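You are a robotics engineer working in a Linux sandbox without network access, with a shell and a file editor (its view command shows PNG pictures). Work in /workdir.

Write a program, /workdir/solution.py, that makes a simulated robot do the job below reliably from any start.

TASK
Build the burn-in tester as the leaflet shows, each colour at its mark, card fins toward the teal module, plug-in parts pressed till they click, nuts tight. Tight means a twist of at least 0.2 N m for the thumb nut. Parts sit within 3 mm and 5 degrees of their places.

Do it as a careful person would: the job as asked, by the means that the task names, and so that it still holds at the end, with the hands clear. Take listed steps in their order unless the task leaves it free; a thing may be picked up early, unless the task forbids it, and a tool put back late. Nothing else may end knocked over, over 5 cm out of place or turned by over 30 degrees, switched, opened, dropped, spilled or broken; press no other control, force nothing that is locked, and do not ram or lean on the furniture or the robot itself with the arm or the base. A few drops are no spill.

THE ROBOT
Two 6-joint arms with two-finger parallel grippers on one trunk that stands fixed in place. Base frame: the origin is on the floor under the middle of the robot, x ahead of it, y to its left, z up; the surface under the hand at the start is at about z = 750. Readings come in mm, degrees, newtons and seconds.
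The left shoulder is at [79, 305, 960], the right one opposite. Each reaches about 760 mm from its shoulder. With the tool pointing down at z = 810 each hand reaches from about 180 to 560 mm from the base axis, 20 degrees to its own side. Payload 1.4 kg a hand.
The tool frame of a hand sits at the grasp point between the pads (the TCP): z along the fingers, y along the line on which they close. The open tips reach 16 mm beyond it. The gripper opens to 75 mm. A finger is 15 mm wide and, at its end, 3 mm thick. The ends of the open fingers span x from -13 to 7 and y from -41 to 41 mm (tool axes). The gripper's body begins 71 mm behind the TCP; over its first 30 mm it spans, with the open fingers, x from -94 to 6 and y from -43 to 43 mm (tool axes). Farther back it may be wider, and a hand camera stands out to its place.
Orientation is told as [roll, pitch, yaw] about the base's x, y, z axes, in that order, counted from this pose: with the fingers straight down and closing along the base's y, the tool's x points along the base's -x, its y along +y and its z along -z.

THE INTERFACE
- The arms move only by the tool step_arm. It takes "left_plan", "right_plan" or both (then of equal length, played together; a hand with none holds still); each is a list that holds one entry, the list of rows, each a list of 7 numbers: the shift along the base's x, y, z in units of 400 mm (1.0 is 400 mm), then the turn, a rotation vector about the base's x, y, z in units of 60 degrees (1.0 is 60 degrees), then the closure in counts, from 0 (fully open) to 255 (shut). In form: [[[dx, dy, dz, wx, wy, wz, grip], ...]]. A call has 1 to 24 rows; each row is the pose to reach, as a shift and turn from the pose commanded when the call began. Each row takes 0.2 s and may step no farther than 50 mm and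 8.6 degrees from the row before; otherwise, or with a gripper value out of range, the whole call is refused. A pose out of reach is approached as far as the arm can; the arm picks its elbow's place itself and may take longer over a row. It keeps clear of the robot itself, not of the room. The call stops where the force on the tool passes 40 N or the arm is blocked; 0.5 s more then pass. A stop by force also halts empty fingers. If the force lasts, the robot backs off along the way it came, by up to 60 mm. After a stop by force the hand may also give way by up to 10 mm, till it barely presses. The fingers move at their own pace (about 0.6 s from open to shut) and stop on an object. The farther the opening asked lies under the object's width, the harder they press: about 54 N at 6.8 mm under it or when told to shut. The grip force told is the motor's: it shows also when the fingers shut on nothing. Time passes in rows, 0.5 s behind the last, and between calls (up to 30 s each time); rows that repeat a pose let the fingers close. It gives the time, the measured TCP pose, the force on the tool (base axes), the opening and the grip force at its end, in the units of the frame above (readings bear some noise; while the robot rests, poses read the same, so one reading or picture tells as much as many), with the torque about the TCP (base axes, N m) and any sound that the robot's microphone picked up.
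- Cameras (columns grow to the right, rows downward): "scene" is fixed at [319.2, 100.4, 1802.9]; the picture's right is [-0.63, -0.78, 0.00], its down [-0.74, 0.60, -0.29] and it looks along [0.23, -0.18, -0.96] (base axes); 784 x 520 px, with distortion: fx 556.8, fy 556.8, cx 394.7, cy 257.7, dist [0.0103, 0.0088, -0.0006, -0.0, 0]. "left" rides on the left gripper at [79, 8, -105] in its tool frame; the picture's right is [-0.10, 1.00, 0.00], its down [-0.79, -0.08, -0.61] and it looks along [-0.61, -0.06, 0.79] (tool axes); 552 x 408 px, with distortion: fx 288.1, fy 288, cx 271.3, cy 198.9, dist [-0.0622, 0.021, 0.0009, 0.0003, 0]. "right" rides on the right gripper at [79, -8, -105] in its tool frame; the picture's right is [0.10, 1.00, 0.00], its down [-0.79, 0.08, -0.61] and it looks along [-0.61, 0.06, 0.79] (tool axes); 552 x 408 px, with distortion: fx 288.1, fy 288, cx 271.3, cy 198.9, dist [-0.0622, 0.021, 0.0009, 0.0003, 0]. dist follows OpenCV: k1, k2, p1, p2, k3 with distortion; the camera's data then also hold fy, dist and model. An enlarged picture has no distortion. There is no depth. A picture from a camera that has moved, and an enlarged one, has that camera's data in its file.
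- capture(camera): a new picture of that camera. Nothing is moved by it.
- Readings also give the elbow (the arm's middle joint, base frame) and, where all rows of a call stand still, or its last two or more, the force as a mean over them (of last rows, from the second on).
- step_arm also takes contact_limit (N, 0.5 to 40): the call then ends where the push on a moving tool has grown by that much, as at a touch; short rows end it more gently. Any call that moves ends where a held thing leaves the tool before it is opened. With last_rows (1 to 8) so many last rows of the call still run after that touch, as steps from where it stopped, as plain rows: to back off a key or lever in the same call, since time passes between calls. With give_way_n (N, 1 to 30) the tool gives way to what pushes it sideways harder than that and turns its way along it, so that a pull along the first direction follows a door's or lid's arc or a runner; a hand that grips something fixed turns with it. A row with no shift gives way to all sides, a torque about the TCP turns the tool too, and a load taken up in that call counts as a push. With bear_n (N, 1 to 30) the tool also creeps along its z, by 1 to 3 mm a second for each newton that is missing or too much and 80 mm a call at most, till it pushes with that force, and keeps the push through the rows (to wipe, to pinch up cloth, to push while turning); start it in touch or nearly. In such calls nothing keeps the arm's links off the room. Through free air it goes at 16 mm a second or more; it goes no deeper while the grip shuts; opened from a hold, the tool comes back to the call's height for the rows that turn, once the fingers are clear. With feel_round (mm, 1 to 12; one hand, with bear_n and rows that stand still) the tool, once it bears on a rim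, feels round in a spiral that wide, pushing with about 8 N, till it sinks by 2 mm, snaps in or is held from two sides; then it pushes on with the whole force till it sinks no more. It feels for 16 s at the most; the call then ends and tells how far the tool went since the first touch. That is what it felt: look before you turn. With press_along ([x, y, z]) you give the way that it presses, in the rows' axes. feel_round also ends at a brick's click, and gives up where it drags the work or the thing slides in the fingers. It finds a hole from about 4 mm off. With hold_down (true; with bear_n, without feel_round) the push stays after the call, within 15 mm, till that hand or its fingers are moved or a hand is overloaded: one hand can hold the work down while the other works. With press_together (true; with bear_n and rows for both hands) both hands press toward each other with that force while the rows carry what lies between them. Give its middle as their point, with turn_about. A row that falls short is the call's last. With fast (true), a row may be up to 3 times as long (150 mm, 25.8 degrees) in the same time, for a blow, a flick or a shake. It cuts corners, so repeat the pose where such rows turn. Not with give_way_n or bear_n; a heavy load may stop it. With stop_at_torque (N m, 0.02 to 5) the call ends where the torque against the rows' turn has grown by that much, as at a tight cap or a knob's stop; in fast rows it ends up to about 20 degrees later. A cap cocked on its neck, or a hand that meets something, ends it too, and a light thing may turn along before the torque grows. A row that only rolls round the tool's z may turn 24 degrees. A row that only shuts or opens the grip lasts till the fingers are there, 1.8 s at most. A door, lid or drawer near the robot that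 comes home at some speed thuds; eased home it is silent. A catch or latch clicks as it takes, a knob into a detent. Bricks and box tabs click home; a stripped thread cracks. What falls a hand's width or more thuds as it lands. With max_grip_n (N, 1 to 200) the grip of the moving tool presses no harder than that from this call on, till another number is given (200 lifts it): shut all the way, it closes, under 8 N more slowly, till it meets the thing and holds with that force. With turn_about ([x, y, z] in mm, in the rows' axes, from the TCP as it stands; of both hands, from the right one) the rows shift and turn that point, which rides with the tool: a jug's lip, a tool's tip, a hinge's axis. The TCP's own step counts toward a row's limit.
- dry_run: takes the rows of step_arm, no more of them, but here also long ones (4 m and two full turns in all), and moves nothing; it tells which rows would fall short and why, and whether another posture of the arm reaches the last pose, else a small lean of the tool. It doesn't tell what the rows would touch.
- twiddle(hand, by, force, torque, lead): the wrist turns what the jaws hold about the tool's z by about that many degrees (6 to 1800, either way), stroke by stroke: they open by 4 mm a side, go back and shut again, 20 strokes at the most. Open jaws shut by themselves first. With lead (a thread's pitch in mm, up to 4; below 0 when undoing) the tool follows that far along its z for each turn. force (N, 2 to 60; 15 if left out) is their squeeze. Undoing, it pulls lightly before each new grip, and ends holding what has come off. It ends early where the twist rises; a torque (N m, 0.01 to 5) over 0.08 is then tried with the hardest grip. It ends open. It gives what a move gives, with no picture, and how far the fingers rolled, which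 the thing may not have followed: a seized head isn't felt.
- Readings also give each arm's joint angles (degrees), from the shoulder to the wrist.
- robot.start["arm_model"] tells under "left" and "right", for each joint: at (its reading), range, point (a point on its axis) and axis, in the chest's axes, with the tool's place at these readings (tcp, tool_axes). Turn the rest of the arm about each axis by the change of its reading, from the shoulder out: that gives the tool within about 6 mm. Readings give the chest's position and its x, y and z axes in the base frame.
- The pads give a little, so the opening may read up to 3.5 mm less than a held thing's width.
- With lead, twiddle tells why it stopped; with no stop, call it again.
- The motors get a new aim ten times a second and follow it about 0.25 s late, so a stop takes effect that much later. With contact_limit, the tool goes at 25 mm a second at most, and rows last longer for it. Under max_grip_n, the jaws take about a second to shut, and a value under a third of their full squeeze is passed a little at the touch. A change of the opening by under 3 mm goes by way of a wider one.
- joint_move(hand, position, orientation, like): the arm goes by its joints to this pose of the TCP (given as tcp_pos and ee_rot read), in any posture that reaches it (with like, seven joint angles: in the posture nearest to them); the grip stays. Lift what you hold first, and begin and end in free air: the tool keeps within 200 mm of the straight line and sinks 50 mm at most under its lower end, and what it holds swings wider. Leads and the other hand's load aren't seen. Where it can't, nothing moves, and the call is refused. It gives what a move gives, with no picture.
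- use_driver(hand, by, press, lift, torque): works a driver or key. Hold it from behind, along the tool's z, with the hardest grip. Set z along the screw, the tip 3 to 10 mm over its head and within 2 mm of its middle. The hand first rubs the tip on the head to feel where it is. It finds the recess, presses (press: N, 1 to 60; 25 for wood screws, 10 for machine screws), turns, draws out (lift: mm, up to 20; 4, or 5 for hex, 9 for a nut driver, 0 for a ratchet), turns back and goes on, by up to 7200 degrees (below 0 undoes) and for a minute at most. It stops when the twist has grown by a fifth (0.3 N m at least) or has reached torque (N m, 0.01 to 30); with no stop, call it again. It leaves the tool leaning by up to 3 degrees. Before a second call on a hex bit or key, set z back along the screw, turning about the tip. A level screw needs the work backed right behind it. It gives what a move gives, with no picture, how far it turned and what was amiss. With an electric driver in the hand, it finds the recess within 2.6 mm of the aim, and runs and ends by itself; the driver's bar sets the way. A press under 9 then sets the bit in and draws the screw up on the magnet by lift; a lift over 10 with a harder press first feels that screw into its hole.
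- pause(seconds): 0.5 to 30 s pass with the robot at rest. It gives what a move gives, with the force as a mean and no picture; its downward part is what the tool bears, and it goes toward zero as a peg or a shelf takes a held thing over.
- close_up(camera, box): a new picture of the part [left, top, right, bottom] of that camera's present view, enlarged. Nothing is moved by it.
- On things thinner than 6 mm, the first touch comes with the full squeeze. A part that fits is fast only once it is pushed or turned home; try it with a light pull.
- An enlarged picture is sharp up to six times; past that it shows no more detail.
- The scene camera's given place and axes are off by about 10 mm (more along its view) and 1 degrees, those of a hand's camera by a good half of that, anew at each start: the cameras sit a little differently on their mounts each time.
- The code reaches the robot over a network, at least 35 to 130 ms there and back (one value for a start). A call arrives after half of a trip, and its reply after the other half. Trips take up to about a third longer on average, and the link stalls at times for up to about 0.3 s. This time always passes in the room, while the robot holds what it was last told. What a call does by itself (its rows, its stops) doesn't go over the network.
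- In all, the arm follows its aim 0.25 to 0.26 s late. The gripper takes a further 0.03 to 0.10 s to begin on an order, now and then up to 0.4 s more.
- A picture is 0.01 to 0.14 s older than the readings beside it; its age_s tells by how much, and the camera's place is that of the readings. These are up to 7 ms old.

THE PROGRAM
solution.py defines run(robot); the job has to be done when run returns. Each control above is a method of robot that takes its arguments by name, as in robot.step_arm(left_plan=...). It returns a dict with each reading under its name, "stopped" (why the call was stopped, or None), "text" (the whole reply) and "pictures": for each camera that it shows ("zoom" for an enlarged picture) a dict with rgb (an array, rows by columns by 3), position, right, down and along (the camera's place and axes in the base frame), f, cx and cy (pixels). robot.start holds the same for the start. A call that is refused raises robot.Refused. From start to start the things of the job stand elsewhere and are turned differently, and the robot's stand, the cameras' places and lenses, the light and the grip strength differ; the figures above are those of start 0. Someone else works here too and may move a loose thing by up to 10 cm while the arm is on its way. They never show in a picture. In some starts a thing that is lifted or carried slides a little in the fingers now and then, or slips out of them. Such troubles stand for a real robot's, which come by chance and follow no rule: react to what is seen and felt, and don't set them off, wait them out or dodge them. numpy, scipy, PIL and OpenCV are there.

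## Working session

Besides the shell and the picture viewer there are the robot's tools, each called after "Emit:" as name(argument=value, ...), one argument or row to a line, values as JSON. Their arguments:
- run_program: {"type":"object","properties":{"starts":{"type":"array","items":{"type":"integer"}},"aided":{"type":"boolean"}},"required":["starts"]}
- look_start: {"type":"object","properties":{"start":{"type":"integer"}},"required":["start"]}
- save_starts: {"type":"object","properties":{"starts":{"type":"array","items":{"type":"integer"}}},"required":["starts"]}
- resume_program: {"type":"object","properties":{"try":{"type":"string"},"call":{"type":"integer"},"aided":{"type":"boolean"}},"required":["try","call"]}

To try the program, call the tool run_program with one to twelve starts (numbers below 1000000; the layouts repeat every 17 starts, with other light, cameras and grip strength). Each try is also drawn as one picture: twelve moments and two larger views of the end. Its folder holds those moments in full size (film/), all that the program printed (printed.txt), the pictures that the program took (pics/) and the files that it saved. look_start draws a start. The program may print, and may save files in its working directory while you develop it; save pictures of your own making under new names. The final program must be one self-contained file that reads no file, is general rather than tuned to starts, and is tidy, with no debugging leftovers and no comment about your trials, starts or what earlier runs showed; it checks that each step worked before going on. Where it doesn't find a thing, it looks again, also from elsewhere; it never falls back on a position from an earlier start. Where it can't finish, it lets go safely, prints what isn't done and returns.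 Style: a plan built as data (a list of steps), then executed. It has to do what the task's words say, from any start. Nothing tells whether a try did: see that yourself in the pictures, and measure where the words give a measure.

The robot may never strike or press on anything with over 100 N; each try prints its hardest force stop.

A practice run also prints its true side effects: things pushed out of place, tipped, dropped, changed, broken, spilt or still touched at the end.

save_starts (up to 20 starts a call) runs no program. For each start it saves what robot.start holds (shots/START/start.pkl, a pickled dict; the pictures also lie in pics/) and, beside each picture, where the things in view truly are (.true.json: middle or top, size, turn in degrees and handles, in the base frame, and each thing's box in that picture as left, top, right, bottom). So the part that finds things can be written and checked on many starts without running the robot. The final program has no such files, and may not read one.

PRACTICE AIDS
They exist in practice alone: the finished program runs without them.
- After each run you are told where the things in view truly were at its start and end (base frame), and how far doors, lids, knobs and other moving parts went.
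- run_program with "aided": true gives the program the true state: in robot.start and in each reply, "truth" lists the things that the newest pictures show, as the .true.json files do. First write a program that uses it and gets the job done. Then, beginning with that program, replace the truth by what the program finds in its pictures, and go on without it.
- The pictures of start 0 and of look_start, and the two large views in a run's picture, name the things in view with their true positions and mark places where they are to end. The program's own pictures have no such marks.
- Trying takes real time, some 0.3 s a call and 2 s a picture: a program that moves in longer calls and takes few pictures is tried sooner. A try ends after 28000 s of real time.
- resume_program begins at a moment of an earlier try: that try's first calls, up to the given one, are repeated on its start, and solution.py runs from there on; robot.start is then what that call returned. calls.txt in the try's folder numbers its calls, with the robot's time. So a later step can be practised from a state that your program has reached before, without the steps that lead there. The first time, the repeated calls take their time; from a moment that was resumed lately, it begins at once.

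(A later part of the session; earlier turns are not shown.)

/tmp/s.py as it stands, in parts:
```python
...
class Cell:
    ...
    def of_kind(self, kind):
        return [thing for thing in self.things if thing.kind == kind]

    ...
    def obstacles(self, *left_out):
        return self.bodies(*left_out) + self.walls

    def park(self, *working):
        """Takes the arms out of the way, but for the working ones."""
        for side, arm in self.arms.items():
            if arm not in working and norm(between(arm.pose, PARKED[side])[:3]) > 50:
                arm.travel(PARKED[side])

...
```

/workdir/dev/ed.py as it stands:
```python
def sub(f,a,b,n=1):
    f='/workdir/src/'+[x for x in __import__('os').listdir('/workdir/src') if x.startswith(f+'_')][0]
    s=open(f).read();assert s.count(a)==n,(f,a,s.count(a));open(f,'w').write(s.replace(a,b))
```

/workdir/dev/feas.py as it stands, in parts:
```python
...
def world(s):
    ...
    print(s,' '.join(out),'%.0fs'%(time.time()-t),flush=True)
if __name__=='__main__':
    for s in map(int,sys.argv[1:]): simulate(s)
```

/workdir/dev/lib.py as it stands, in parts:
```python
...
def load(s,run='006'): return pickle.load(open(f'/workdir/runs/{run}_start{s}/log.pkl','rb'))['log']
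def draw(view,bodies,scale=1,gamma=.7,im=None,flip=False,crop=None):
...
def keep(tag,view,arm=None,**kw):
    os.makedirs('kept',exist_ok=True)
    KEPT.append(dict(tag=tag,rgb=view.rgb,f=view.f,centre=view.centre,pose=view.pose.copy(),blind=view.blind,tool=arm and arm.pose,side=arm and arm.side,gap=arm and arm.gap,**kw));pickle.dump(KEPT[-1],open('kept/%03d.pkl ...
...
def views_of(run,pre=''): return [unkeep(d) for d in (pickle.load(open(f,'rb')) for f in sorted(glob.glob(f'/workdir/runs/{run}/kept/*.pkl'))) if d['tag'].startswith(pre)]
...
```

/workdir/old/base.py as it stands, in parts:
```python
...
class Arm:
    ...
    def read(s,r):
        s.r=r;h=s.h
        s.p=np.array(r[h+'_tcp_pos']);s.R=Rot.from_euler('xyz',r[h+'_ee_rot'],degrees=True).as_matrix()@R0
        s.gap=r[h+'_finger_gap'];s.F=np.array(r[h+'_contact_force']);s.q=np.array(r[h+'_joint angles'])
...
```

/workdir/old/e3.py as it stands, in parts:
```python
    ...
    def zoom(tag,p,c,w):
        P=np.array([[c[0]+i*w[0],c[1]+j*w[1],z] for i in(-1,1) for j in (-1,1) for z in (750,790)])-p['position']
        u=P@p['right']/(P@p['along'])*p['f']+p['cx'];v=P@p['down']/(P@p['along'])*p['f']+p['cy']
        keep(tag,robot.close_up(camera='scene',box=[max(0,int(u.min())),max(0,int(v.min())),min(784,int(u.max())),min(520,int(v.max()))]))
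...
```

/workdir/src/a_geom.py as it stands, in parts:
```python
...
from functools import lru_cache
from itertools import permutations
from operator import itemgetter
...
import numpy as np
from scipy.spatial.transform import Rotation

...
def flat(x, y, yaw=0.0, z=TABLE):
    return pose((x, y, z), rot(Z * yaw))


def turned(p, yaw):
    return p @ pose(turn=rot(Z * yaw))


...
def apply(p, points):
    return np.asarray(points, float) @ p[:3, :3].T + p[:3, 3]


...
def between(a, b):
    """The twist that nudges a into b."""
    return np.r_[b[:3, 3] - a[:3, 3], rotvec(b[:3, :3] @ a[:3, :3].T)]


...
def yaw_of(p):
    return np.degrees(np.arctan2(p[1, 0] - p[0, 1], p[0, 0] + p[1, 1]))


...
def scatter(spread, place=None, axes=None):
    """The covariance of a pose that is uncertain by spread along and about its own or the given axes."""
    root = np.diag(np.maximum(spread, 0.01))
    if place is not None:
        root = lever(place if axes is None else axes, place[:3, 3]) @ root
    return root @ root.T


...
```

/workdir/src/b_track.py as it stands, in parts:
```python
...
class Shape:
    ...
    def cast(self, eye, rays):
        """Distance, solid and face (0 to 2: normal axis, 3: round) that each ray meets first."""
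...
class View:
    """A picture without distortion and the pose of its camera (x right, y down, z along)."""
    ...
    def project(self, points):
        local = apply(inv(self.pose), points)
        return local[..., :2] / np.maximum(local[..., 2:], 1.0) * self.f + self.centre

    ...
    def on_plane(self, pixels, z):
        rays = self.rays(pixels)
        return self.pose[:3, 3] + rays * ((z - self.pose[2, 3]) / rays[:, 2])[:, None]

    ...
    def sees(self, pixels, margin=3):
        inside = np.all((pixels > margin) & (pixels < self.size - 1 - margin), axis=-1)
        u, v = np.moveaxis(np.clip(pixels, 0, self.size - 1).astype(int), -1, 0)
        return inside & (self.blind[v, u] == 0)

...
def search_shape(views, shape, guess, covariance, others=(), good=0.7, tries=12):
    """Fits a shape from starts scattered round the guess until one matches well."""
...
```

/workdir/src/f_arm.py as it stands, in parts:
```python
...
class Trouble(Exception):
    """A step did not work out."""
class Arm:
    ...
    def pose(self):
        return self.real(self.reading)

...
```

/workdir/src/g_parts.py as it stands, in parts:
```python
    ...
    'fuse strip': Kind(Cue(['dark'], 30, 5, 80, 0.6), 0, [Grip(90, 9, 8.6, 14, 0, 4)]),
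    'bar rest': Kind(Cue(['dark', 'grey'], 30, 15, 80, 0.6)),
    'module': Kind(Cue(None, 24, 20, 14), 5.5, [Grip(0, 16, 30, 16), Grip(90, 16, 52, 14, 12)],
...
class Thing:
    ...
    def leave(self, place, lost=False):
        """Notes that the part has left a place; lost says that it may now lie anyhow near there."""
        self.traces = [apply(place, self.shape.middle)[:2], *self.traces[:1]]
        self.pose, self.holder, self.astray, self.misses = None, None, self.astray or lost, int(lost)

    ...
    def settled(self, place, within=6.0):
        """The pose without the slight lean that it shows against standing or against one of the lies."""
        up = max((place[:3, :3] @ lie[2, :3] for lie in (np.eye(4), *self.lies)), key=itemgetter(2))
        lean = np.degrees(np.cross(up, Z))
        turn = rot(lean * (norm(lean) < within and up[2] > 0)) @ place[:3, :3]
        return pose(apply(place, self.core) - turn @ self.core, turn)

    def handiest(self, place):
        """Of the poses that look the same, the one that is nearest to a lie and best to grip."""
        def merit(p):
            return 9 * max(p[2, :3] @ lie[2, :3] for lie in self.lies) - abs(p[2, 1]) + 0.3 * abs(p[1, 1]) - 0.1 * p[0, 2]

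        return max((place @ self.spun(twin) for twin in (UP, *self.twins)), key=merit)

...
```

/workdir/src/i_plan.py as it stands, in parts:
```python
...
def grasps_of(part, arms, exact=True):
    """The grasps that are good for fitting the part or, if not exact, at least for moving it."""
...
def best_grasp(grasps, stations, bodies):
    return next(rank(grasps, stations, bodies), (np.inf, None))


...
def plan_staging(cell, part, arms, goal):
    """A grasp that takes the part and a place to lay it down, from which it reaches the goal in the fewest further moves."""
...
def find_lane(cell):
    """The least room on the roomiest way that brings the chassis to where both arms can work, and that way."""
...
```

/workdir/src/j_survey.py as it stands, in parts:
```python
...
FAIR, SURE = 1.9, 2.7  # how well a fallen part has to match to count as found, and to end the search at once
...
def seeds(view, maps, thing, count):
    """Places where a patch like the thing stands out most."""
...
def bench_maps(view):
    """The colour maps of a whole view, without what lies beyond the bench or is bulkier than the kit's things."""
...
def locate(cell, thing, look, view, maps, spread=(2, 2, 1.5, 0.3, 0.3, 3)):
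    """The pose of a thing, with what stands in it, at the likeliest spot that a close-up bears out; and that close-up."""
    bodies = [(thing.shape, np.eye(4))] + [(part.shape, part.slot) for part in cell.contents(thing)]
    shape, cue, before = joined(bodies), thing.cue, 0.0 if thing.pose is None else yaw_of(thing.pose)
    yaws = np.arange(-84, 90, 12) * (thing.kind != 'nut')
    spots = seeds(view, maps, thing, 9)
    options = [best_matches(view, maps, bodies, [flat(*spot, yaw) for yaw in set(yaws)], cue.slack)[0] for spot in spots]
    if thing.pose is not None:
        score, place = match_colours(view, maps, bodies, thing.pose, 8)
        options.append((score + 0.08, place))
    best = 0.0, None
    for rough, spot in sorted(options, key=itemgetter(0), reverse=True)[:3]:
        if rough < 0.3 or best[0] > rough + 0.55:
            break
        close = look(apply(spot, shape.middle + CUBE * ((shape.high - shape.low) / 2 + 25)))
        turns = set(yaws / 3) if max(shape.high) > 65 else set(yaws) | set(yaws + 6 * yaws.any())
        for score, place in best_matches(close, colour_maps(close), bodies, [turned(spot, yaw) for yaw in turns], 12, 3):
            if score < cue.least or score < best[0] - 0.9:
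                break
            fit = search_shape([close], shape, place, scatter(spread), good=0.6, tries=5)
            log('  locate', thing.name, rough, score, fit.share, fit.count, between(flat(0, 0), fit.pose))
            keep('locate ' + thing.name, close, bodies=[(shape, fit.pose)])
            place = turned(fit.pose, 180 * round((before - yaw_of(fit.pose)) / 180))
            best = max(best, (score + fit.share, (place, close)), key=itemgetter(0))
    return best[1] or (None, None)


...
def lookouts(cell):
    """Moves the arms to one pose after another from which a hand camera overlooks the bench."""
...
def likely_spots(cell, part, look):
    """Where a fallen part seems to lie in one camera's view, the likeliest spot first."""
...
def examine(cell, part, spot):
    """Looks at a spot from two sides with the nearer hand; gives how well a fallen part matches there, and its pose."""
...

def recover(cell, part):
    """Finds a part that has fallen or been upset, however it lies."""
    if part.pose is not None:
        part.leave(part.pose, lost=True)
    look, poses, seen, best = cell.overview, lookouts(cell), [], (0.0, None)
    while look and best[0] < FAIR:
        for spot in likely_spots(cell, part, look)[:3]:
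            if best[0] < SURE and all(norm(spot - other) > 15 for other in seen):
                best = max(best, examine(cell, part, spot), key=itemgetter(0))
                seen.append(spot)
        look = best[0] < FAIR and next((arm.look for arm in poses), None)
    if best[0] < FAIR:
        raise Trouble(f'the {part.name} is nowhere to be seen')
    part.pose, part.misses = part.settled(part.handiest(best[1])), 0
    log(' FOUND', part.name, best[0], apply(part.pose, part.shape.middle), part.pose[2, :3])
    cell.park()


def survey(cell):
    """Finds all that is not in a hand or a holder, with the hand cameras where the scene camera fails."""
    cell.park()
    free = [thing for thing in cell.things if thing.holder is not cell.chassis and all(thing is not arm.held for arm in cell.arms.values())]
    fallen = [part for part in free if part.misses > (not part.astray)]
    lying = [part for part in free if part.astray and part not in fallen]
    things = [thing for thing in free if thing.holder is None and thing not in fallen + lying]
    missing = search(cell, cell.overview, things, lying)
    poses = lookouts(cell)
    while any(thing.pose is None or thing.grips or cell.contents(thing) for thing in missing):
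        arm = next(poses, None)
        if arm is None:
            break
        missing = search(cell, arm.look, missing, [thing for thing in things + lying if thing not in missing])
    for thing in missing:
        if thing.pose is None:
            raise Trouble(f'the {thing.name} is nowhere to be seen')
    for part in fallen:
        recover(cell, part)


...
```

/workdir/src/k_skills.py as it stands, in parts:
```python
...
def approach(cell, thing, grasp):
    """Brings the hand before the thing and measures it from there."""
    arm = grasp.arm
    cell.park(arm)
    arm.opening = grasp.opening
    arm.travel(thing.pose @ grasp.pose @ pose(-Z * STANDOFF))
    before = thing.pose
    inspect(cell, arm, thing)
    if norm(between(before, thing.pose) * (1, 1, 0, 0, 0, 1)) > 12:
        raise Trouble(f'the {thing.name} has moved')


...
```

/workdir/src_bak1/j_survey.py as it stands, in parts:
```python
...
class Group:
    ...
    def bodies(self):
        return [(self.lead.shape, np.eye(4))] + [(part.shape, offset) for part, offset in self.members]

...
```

View /workdir/pics/m.png

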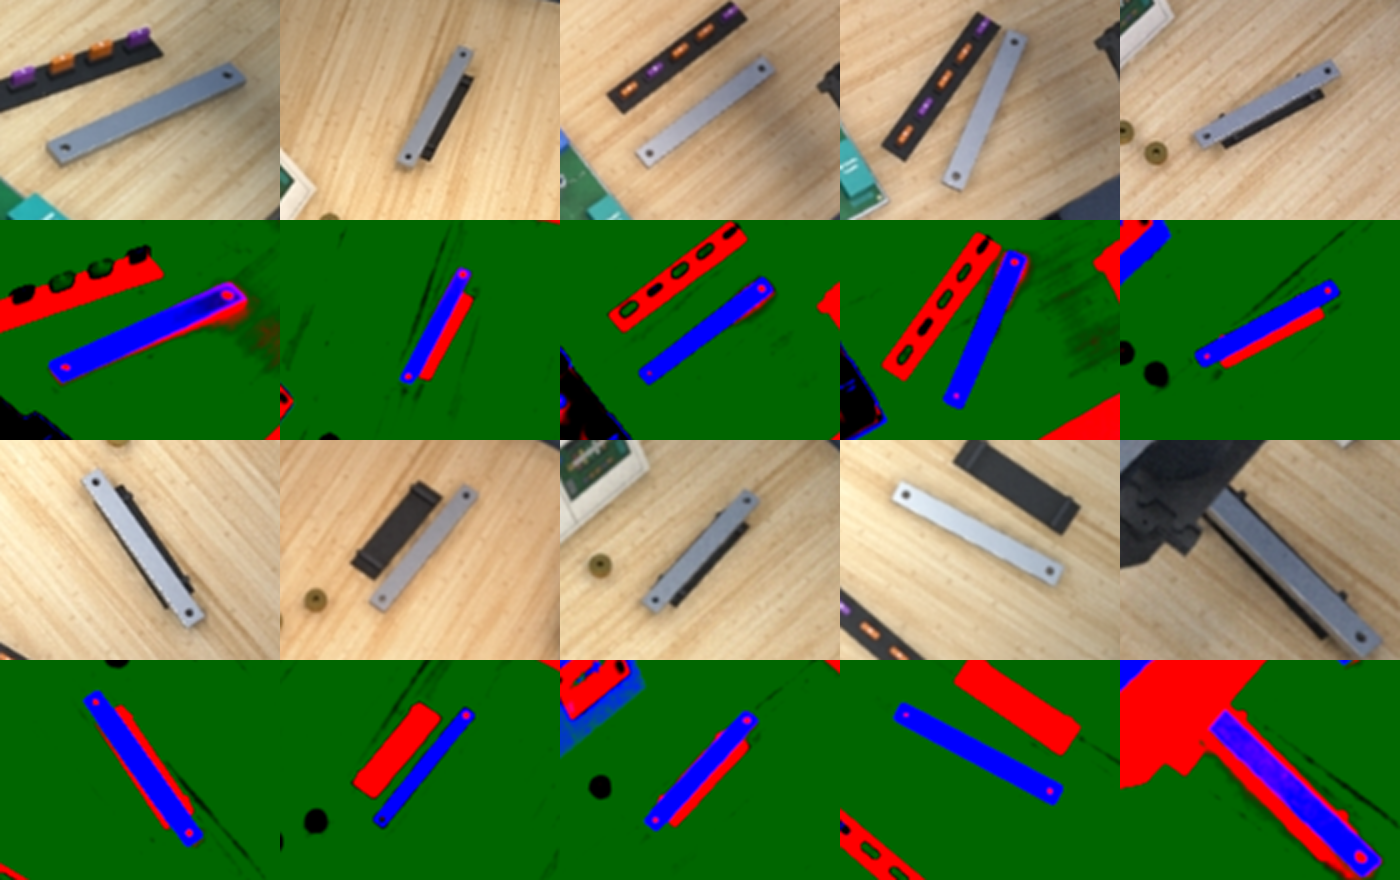

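```bash
cd /workdir; cat > dev/feas3.py <<'E'
from feas import *
f=lambda g:'%s%d/%d%s%s'%(g.arm.side[0],g.width,g.tilt,'c%d'%g.cant if g.cant else '','y%d'%g.pose[1,3] if abs(g.pose[1,3])>20 else '')
def ready(s):
    c=world(s);c.put(c.chassis,find_lane(c)[1][-1])
    for k,seats in SEATS.items():
        if k=='bar': break
        for j in reversed(range(len(seats))):
            p=[p for p in c.of_kind(k) if p.holder is not c.chassis and(k not in c.marks or p.paint==c.marks[k][j])][0]
            p.holder,p.slot=c.chassis,pose(seats[j]);c.put(c.chassis,c.chassis.pose)
    return c
def trial(c,place):
    p=c.of_kind('bar')[0];p.holder=None;p.astray=True;p.pose=place;A=list(c.arms.values());seat=pose(SEATS['bar'][0]);o=''
    for _ in range(4):
        goal=Station(c.chassis.pose@seat,p.entry+25,7,0)
        cost,g=best_grasp(grasps_of(p,A),[Station(p.pose),goal],c.obstacles(p))
        if g: return o+f(g)+"$%d"%cost
        g,place=plan_staging(c,p,A,goal)
        if not g: return o+'FAIL'
        o+="["+f(g)+"@%d,%d]"%(*place[:2,3],);p.pose=place
    return o+'LOOP'
if __name__=='__main__':
    rng=np.random.default_rng(0)
    for s in map(int,sys.argv[1:]):
        c=ready(s);rest=c.of_kind('bar rest')[0].pose;t=time.time()
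        print(s,rest[:2,3].round(),*[ '| %d: '%d+trial(c,turned(rest@pose((-d,rng.normal(0,6),0)),rng.normal(0,2))) for d in (33,42,60)],'%.0fs'%(time.time()-t),flush=True)
E
(timeout 280 dev/py /workdir/dev/feas3.py 0 1 2 3 4 5 6 7 > /tmp/a.txt 2>&1 &); timeout 280 dev/py /workdir/dev/feas3.py 8 9 10 11 12 13 14 15 16; sleep 5; cat /tmp/a.txt; for s in 38 40; do grep -E "STEP 20" -A22 runs/031_start$s/log.txt | grep -E "==|lifted|gripped|TROUBLE|locate bar" | cut -c1-120; done;  grep -E "STEP 20" -A22 runs/030_start28/log.txt | grep -E "==|lifted|gripped|TROUBLE|locate bar|set down" | cut -c1-120
```

```text
8 [ 636. -362.] | 33: [r22/-16@350,-310]r22/0$10 | 42: [r22/-18@350,-310]r22/0$10 | 60: r22/0$19 5s
9 [ 659. -384.] | 33: [r22/-26@380,-340]r22/0$10 | 42: [r22/36@380,-340]r22/0$10 | 60: [r22/-32@380,-340]r22/0$10 8s
10 [ 651. -361.] | 33: [r22/-16@380,-370]r22/0$10 | 42: [r22/-16@380,-370]r22/0$10 | 60: [r22/-32@380,-370]r22/0$10 8s
11 [ 655. -404.] | 33: [r22/34@530,-160]r22/0$78 | 42: [r22/50@530,-160]r22/0$78 | 60: [r22/-32@530,-160]r22/0$78 14s
12 [ 650. -400.] | 33: [r22/-22@290,-340]r22/0$10 | 42: [r22/-16@290,-340]r22/0$10 | 60: [r22/-32@290,-340]r22/0$10 10s
13 [ 651. -389.] | 33: [r22/-16@380,-370]r22/0$10 | 42: [r22/-24@380,-370]r22/0$10 | 60: [r22/-32@380,-370]r22/0$10 10s
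14 [ 659. -374.] | 33: [r22/-24@350,-340]r22/0$10 | 42: [r22/36@350,-340]r22/0$10 | 60: [r22/-32@350,-340]r22/0$10 8s
15 [ 656. -364.] | 33: [r22/-22@350,-340]r22/0$10 | 42: [r22/-22@350,-340]r22/0$10 | 60: [r22/-32@350,-340]r22/0$10 9s
16 [ 672. -398.] | 33: [r22/34@380,-340]r22/0$10 | 42: [r22/-30@380,-340]r22/0$10 | 60: [r22/-32@380,-340]r22/0$10 10s
0 [ 696. -336.] | 33: [r22/34@380,-340]r22/0$10 | 42: [r22/32@380,-340]r22/0$10 | 60: [r22/-32@380,-340]r22/0$10 9s
1 [ 644. -331.] | 33: [r22/-24@530,-160]r22/12$10 | 42: [r22/48@530,-160]r22/12$10 | 60: [r22/-32@530,-160]r22/12$10 15s
2 [ 645. -339.] | 33: [r22/-28@530,-160]r22/12$10 | 42: [r22/48@530,-160]r22/12$10 | 60: [r22/-32@530,-160]r22/12$10 17s
3 [ 653. -340.] | 33: [r22/-22@380,-340]r22/0$10 | 42: [r22/-26@380,-340]r22/0$10 | 60: [r22/-32@380,-340]r22/0$10 9s
4 [ 660. -298.] | 33: [r22/-22@530,-160]r22/12$10 | 42: [r22/48@530,-160]r22/12$10 | 60: [r22/-32@530,-160]r22/12$10 21s
5 [ 644. -344.] | 33: [r22/-16@350,-370]r22/0$10 | 42: [r22/-24@350,-370]r22/0$10 | 60: [r22/-22@350,-370]r22/0$10 10s
6 [ 662. -338.] | 33: [r22/-22@320,-340]r22/0$10 | 42: [r22/48@320,-340]r22/0$10 | 60: [r22/-32@320,-340]r22/0$10 7s
1410 == stage bar right 0 -21 [560.0 -130.0 0.0 0.0 0.0 180.0]
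1424  gripped [1.0 -1.2 1.4 0.2 0.0 -0.2] 22.80
1428  lifted 0.00
1428 TROUBLE fit bar 1 of 1 the bar slipped out of the fingers
1470   locate bar rest 1.01 0.97 0.99 271 [650.0 -305.3 1.1 0.1 0.1 -3.9]
1473   locate bar 0.75 0.90 0.76 357 [596.9 -310.1 -0.5 -0.0 0.2 -7.5]
1507 == stage bar right 0 -19 [530.0 -70.0 0.0 0.0 0.0 180.0]
1523  gripped [2.1 -0.8 2.1 -0.1 -0.6 -0.1] 22.70
1526  lifted 0.00
1526 TROUBLE fit bar 1 of 1 the bar slipped out of the fingers
1556   locate bar rest 0.57 0.53 0.66 157 [827.6 -245.3 1.5 -0.1 -0.2 -3.5]
1558   locate bar 0.72 0.77 0.70 218 [647.9 -353.8 -0.6 1.6 0.1 1.4]
1494 == stage bar right 0 -19 [350.0 -310.0 0.0 0.0 0.0 15.0]
1507  gripped [0.3 -0.2 2.1 0.0 -0.1 -0.3] 22.80
1512  lifted 22.80
1522  set down [0.2 -0.9 3.8 0.0 -0.1 0.2] [0.3 -0.3 7.4] 22.80
1527 ==  bar right 22 0 10.20
```

```bash
cd /workdir/runs; for r in 031_start38 031_start40 030_start28; do echo == $r; n=$(grep -n "held thing left" $r/trace.txt | head -1 | cut -d: -f1); sed -n "$((n-3)),$((n))p" $r/trace.txt | cut -c1-330; done; sed -n '/STEP 20/,$p' 034_start33/log.txt | grep -v -E "miss |resync|locate |anyhow" | cut -c1-150 | head -22
```

```text
== 031_start38
548 step_arm {'right_plan': '1 rows to [0.0, 0.0, 0.0, 0.0, 0.0, 0.0, 255.0]', 'max_grip_n': 200} -> t791.7 [658.2, -305.2, 777.7] [-22.7, -4.4, 83.6] F[3.0, 0.5, 1.0] T[0.01, 0.1, -0.04] g22.8/58.0 
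549 step_arm {'right_plan': '5 rows to [1.0, -1.4, 35.8, 0.2, -0.2, -0.1, 255.0]'} -> t793.4 [652.7, -306.0, 798.7] [-21.2, -4.1, 83.6] F[2.7, 0.6, -2.1] T[-0.02, 0.01, -0.02] g22.8/58.3 
550 step_arm {'right_plan': '4 rows to [-70.7, 3.9, -2.6, -0.1, 0.1, -0.2, 255.0]'} -> t794.9 [586.9, -306.6, 804.2] [-22.2, -4.5, 83.4] F[10.4, -0.6, -2.1] T[-0.06, 0.12, 0.01] g0.0/41.5 
551 step_arm {'left_plan': '3 rows to [1.8, 0.9, 1.0, 0.3, -0.1, 0.1, 191.4]'} -> t795.7 [203.0, 405.5, 961.3] [1.5, -2.0, 10.9] F[-0.1, -0.6, -0.6] T[-0.01, 0.0, 0.03] g19.1/0.1 stopped in row 1 (right hand): the held thing left the tool; the commanded pose is now the measured one
== 031_start40
581 step_arm {'right_plan': '3 rows to [6.7, 5.2, -19.0, 0.3, -0.1, 0.2, 153.0]'} -> t830.9 [661.1, -337.7, 787.0] [-24.0, 0.8, 92.3] F[-4.7, -0.2, 1.8] T[-0.01, 0.09, 0.03] g29.7/0.2 
582 step_arm {'right_plan': '1 rows to [0.0, 0.0, 0.0, 0.0, 0.0, 0.0, 255.0]', 'max_grip_n': 200} -> t831.9 [663.2, -337.9, 787.7] [-24.5, 0.8, 92.2] F[-2.9, 0.8, 0.2] T[-0.02, 0.0, 0.0] g22.7/56.7 
583 step_arm {'right_plan': '5 rows to [1.9, -0.9, 36.6, -0.1, -0.8, -0.1, 255.0]'} -> t833.4 [659.7, -336.6, 812.0] [-23.7, 0.8, 92.3] F[-11.2, -0.8, -1.3] T[0.0, -0.1, 0.06] g0.0/44.0 
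584 step_arm {'right_plan': '4 rows to [-70.1, 3.8, -2.7, -0.0, 0.0, -0.2, 255.0]'} -> t834.3 [659.6, -337.0, 814.1] [-24.2, 0.8, 92.3] F[-8.8, 0.1, -0.5] T[-0.02, -0.07, 0.0] g0.0/44.2 stopped in row 2 (right hand): the held thing left the tool; the commanded pose is now the measured one
== 030_start28
571 step_arm {'right_plan': '1 rows to [-1.3, -1.8, -4.1, -0.6, 0.1, -0.2, 125.8]'} -> t810.3 [360.2, -291.6, 766.0] [-3.3, -2.1, 107.5] F[-4.3, -0.8, 4.0] T[0.07, 0.04, 0.05] g37.8/0.0 
572 step_arm {'right_plan': '1 rows to [0.0, 0.0, 0.0, 0.0, 0.0, 0.0, 255.0]', 'max_grip_n': 200} -> t811.3 [357.8, -292.9, 765.7] [-2.9, -2.0, 107.2] F[-1.4, 0.3, 4.4] T[0.03, 0.05, -0.01] g21.3/58.1 
573 step_arm {'right_plan': '5 rows to [1.6, -0.8, 33.3, -0.1, -0.4, -0.2, 255.0]'} -> t813.0 [356.7, -292.5, 791.9] [-2.5, -1.9, 107.1] F[3.3, -0.2, -3.1] T[0.01, 0.01, 0.01] g21.3/58.1 
574 step_arm {'right_plan': '14 rows to [40.8, 272.3, 90.6, 2.1, 3.3, -19.3, 255.0]'} -> t815.2 [391.0, -226.0, 886.4] [-2.6, -2.8, 100.9] F[5.6, 2.5, -0.3] T[0.06, -0.06, -0.08] g0.0/44.7 stopped in row 8 (right hand): the held thing left the tool; the commanded pose is now the measured one
 483 #### STEP 20 fit bar 1 of 1
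 483 CHECKPOINT 20 195
 489 == stage bar right 12 31 [380.0 -340.0 0.0 0.0 0.0 0.0]
 499 inspect bar right 0.88 312 [1.7 0.3 0.4 -0.3 -0.5 0.2]
 502  at [0.1 2.2 3.8 0.1 0.2 0.3] [-16.1 2.4 4.0]
 507  gripped [0.8 0.8 3.8 0.2 -0.1 0.3] 22.10
 509 DROP at row 3
 512 TROUBLE fit bar 1 of 1 the bar slipped out of the fingers
 559  spots bar 0.68 [621.1 -377.8 759.5] 0.01 [516.9 181.5 759.5]
 582  FOUND bar 3.50 [621.7 -378.9 758.1] [0.0 0.0 1.0]
 597 == stage bar right -34 0 [380.0 -340.0 0.0 0.0 0.0 0.0]
 605 inspect bar right 0.96 264 [0.2 3.3 -3.2 1.4 0.3 0.1]
 608  at [-1.1 -0.3 -0.5 0.3 0.5 0.3] [-4.2 0.5 1.0]
 609  gripped [-0.1 -0.4 -0.1 0.1 0.3 0.2] 21.40
 611  lifted 21.40
 621  set down [0.7 0.5 -0.1 0.3 0.1 -0.1] [0.2 -0.3 0.1] 21.40
 625 ==  bar right 22 12 6.22
 629 inspect bar right 0.99 232 [0.6 -2.4 -2.0 0.0 2.3 0.5]
 632  at [0.3 0.7 1.7 -0.1 0.3 -0.1] [0.0 -1.2 5.4]
 635  gripped [-1.9 0.8 1.8 -0.1 0.4 -0.1] 21.10
 636  lifted 21.10
 643  in hand 0.96 158 [-0.1 -0.1 -0.4 -0.1 -0.1 -0.3]
```

```bash
cd /workdir; cat > /tmp/e2.py <<'E'
from ed import sub
sub('a',"from itertools import permutations","from itertools import chain, permutations")
sub('a',"from scipy.spatial.transform import Rotation","from scipy.optimize import linprog\nfrom scipy.spatial.transform import Rotation")
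s=open('/workdir/src/j_survey.py').read()
a,b=s.index('def recover('),s.index('def survey(')
s=s[:a]+'''def sight_anyhow(cell, part, look):
    """How well a part that may lie anyhow matches at the likeliest spots of one camera's view, and its pose."""
    best = 0.0, None
    for spot in likely_spots(cell, part, look)[:3]:
        if best[0] < SURE:
            best = max(best, examine(cell, part, spot), key=itemgetter(0))
    return best[0], best[1] if best[1] is None else part.settled(part.handiest(best[1]))


def rested(shape, place, bodies):
    """The pose in which a flat thing comes to rest on the bodies and the table when it is let down at this place."""
    level, (x, y, _) = flat(*place[:2, 3], yaw_of(place)), shape.high - 1
    underside = np.mgrid[-x:x:9j, -y:y:60j, 0:1].reshape(3, -1).T
    sky = apply(level, Z * 20000)
    rays = (apply(level, underside) - sky) / 20000
    depths = [other.cast(apply(inv(at), sky), rays @ at[:3, :3])[0] for other, at in bodies]
    heights = np.maximum(20000 - np.min(depths, axis=0), 0)
    across, along, height = linprog(Z, -(underside + Z), -heights, bounds=(None, None)).x
    return level @ pose(Z * height, rot(np.degrees(np.arctan((along, -across, 0)))))


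def sight_flat(cell, part, look):
    """How well a part that is too long and flat to tumble matches in one camera's view, and its pose."""
    view, known, fits = look(), cell.bodies(part), []
    keep('whole for ' + part.name, view, others=known)
    seen, close = locate(cell, part, look, view, bench_maps(view), (3, 3, 10, 2, 2, 3))
    if seen is None:
        return 0.0, None
    for height in (0, 6, 12, 30, 50, 70):
        place = pose(close.on_plane(close.project(apply(seen, part.core)), TABLE + height + part.core[2])[0], seen[:3, :3])
        for spread in (2, 1):
            place = rested(part.shape, place, known)
            fit = search_shape([close], part.shape, place, scatter((spread, spread, 0.5, 0.5, 1.5, spread), place), known, tries=2)
            place = fit.pose
        log('  rested', height, fit.merit, between(flat(0, 0), place))
        fits.append(fit)
    best = max(fits, key=lambda fit: fit.merit - 0.5 * (1 - fit.pose[2, 2]))
    return 3 * best.merit, best.pose


def recover(cell, part):
    """Finds a part that has fallen or been upset."""
    if part.pose is not None:
        part.leave(part.pose, lost=True)
    for look in chain([cell.overview], (arm.look for arm in lookouts(cell))):
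        merit, place = (sight_flat if part.kind == 'bar' else sight_anyhow)(cell, part, look)
        if merit > FAIR:
            part.pose, part.misses = place, 0
            log(' FOUND', part.name, merit, apply(part.pose, part.shape.middle), part.pose[2, :3])
            return cell.park()
    raise Trouble(f'the {part.name} is nowhere to be seen')


'''+s[b:]
open('/workdir/src/j_survey.py','w').write(s)
sub('j',"    spots = seeds(view, maps, thing, 9)\n","    spots = seeds(view, maps, thing, 9) + thing.traces\n")
sub('k',"(1, 1, 0, 0, 0, 1)) > 12:","(1, 1, 0, 0, 0, 1)) > 12 * max(1, thing.misses):")
E
dev/py /tmp/e2.py; cat > /tmp/b2.py <<'E'
from h import *
def fake(v):
    def look(points=None,zoom=6):
        if points is None: return v
        px=v.project(points);size=v.size;low,high=np.clip(px.min(0),0,size),np.clip(px.max(0),0,size)
        half=size*np.clip(((high-low)/size).max(),1/zoom,1)/2;mid=np.clip((low+high)/2,half,size-half);k=size[0]/2/half[0];o=mid-half
        M=np.c_[np.eye(2)*k,-o*k];p=v.pose
        w=View(dict(rgb=cv2.warpAffine(v.rgb,M,tuple(map(int,size)),flags=cv2.INTER_CUBIC),f=v.f*k,cx=(v.centre[0]-o[0])*k,cy=(v.centre[1]-o[1])*k,position=p[:3,3],right=p[:3,0],down=p[:3,1],along=p[:3,2]))
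        w.blind=cv2.warpAffine(v.blind,M,tuple(map(int,size)),flags=cv2.INTER_NEAREST);return w
    return look
lib.keep=lambda *a,**k:0
if len(sys.argv)<3: lib.log=lambda *a:0
ims=[]
for s in eval(sys.argv[1]):
    v=views_of('034_start%d'%s,'whole for bar')[0];c=pickle.load(open('/workdir/runs/034_start%d/ck_20.pkl'%s,'rb'));b=c.of_kind('bar')[0];b.leave(b.pose,True)
    t=[q for w in views_of('034_start%d'%s,'examine bar')[:6] for q in (w.d.get('truth') or []) if 'ret' in q['name']][0]
    t0=time.time();m,p=sight_flat(c,b,fake(v));print(s,round(m,2),p is not None and between(flat(0,0),p),t['centre'],t['yaw']+90,'%.0fs'%(time.time()-t0))
    if s==36: cv2.imwrite('/workdir/pics/m.png',v.rgb[...,::-1]//(1+v.blind[...,None]))
E
dev/py /tmp/b2.py 17,18,20,22,24,26,29,31,33,36
```

```text
17 2.64 [ 384.74 -342.4     0.08   -0.57   -3.37  -14.57] [391.0, -341.0, 754.0] 166.0 3s
18 0.84 [ 633.69 -341.68   12.15   -0.47   -3.47   -9.75] [650.0, -332.0, 766.0] -9.0 3s
20 0.41 [ 384.62 -339.46    0.      0.3     0.21   -1.4 ] [388.0, -336.0, 754.0] -1.0 4s
22 2.69 [ 338.93 -316.17   -0.01    0.19   -1.49   33.54] [340.0, -312.0, 754.0] 215.0 2s
24 1.27 [ 648.08 -326.63   12.04   -0.57   -4.23  -14.34] [649.0, -316.0, 766.0] -13.0 4s
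26 2.11 [ 654.65 -380.6    11.91   -0.44   -4.06   -5.71] [652.0, -384.0, 766.0] -6.0 2s
29 1.33 [ 607.95 -400.66   -0.      0.53    1.84   -6.08] [611.0, -396.0, 754.0] -6.0 2s
31 1.27 [ 658.24 -373.34   11.97    0.11   -6.06    7.36] [659.0, -374.0, 766.0] 7.0 2s
33 1.14 [ 620.62 -377.5    -0.05   -0.21    3.31    6.08] [609.0, -391.0, 754.0] 5.0 2s
36 1.67 [ 634.   -386.29   11.97   -0.06   -2.03   -9.56] [638.0, -340.0, 766.0] -8.0 4s
```

View /workdir/pics/m.png

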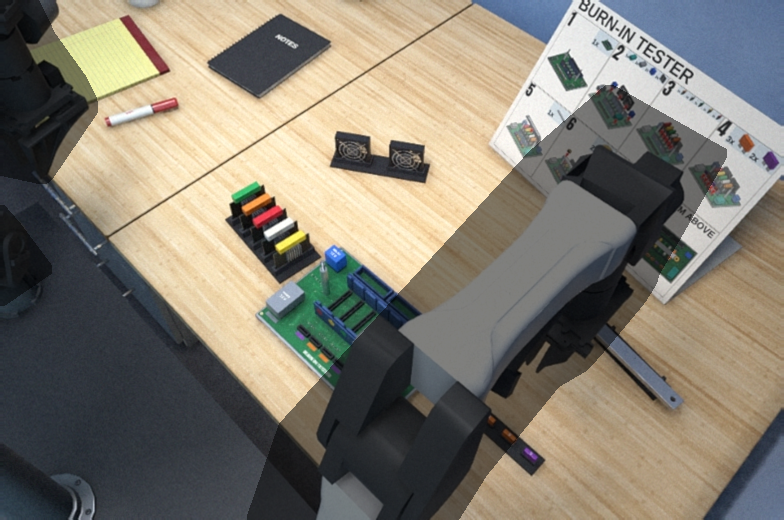

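```bash
cd /workdir; ls runs/034_start18/pics | tail -50 | tr '\n' ' '; cat runs/034_start18/pics/$(ls runs/034_start18/pics | grep json | tail -12 | head -1) | head -c 700; grep -n "close_up\|capture" runs/034_start18/trace.txt | sed -n '60,64p' | cut -c1-150
```

```text
294_zoom.json 294_zoom.png 296_zoom.json 296_zoom.png 301_zoom.json 301_zoom.png 316_zoom.json 316_zoom.png 322_scene.json 322_scene.png 323_zoom.json 323_zoom.png 324_zoom.json 324_zoom.png 325_zoom.json 325_zoom.png 326_zoom.json 326_zoom.png 327_zoom.json 327_zoom.png 328_zoom.json 328_zoom.png 329_zoom.json 329_zoom.png 330_zoom.json 330_zoom.png 331_zoom.json 331_zoom.png 332_scene.json 332_scene.png 333_zoom.json 333_zoom.png 334_zoom.json 334_zoom.png 335_zoom.json 335_zoom.png 337_zoom.json 337_zoom.png 339_zoom.json 339_zoom.png 343_zoom.json 343_zoom.png 352_zoom.json 352_zoom.png 355_zoom.json 355_zoom.png 365_zoom.json 365_zoom.png 379_zoom.json 379_zoom.png {"position": [441.8, 253.9, 1784.6], "right": [-0.9683, -0.25, 0.0], "down": [-0.2326, 0.9009, -0.3666], "along": [0.0916, -0.3549, -0.9304], "f": 2841.4, "cx": 832.7, "cy": 231.5, "age_s": 0.062}161:161 close_up {'camera': 'right', 'box': [129, 16, 418, 230]} -> 
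163:163 close_up {'camera': 'right', 'box': [174, 38, 379, 190]} -> 
175:175 close_up {'camera': 'right', 'box': [52, 0, 512, 340]} -> 
178:178 close_up {'camera': 'right', 'box': [146, 9, 426, 215]} -> 
191:191 close_up {'camera': 'right', 'box': [124, 2, 427, 225]} -> 
```

```bash
cd /workdir; cat > /tmp/b3.py <<'E'
from h import *
import json
src=open('/tmp/b2.py').read();exec(src[src.index('def fake'):src.index('lib.keep')])
lib.keep=lambda *a,**k:0
if len(sys.argv)<3: lib.log=lambda *a:0
ims=[]
for s in eval(sys.argv[1]):
    V=views_of('034_start%d'%s);i=[k for k,v in enumerate(V) if v.tag=='whole for bar'][0];v=V[i]
    c=pickle.load(open('/workdir/runs/034_start%d/ck_20.pkl'%s,'rb'));b=c.of_kind('bar')[0];b.leave(b.pose,True)
    j=[k for k in range(i) if V[k].tag=='inspect bar'][-1]
    Z_=[w for w in V[j:i] if w.tag.startswith('locate') and w.pose[2,3]>1300]
    if s in(22,26,29,31,36):
      for f in sorted(glob.glob('/workdir/runs/034_start%d/pics/*zoom.json'%s)):
        d=json.load(open(f));d['rgb']=cv2.imread(f[:-4]+'png')[...,::-1].copy();w=View(d)
        if w.pose[2,3]>1300: w.pose=c.scene.pose@inv(c.given_scene)@w.pose;Z_.append(w)
    fk=fake(v);used=[]
    def look(points=None):
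        if points is None: return v
        mid=points.mean(0);ok=[w for w in Z_ if w.sees(w.project(mid+(points-mid)*.7)).mean()>.7]
        used.append(bool(ok));return max(ok,key=lambda w:w.f) if ok else fk(points)
    t=[q for w in views_of('034_start%d'%s,'examine bar')[:6] for q in (w.d.get('truth') or []) if 'ret' in q['name']][0]
    m,p=sight_flat(c,b,look);print(s,round(m,2),p is not None and between(flat(0,0),p),t['centre'],t['yaw']+90,used)
    if used[0] and p is not None: ims.append(cv2.resize(draw(look(apply(p,b.shape.corners)),[(b.shape,p)],1,1),(588,390),interpolation=cv2.INTER_AREA))
ims+=[ims[0]*0]*(-len(ims)%2);cv2.imwrite('/workdir/pics/m.png',np.vstack([np.hstack(ims[i:i+2]) for i in range(0,min(len(ims),6),2)]))
E
dev/py /tmp/b3.py 17,18,20,22,24,26,29,31,33,36
```

```text
17 2.97 [ 383.93 -342.04    0.1    -0.23   -1.76  -14.49] [391.0, -341.0, 754.0] 166.0 [True]
18 0.84 [ 633.69 -341.68   12.15   -0.47   -3.47   -9.75] [650.0, -332.0, 766.0] -9.0 [False, False, False]
20 2.82 [ 382.88 -339.64   -0.04    0.01    1.65   -1.33] [388.0, -336.0, 754.0] -1.0 [True]
22 2.7 [ 338.07 -316.3    -0.02    0.03   -0.69   33.49] [340.0, -312.0, 754.0] 215.0 [True]
24 1.27 [ 648.08 -326.63   12.04   -0.57   -4.23  -14.34] [649.0, -316.0, 766.0] -13.0 [False, False, False]
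26 2.44 [ 654.16 -381.54   11.89   -0.08    0.48   -5.65] [652.0, -384.0, 766.0] -6.0 [True]
29 0.0 False [611.0, -396.0, 754.0] -6.0 [True, True, True]
31 2.75 [ 656.9  -372.8    12.16    0.2    -0.52    7.32] [659.0, -374.0, 766.0] 7.0 [True]
33 2.59 [ 620.56 -378.45   -0.07   -0.23    2.41    6.06] [609.0, -391.0, 754.0] 5.0 [True]
36 1.81 [ 635.84 -376.25   11.96   -0.04   -0.94   -9.53] [638.0, -340.0, 766.0] -8.0 [True]
```

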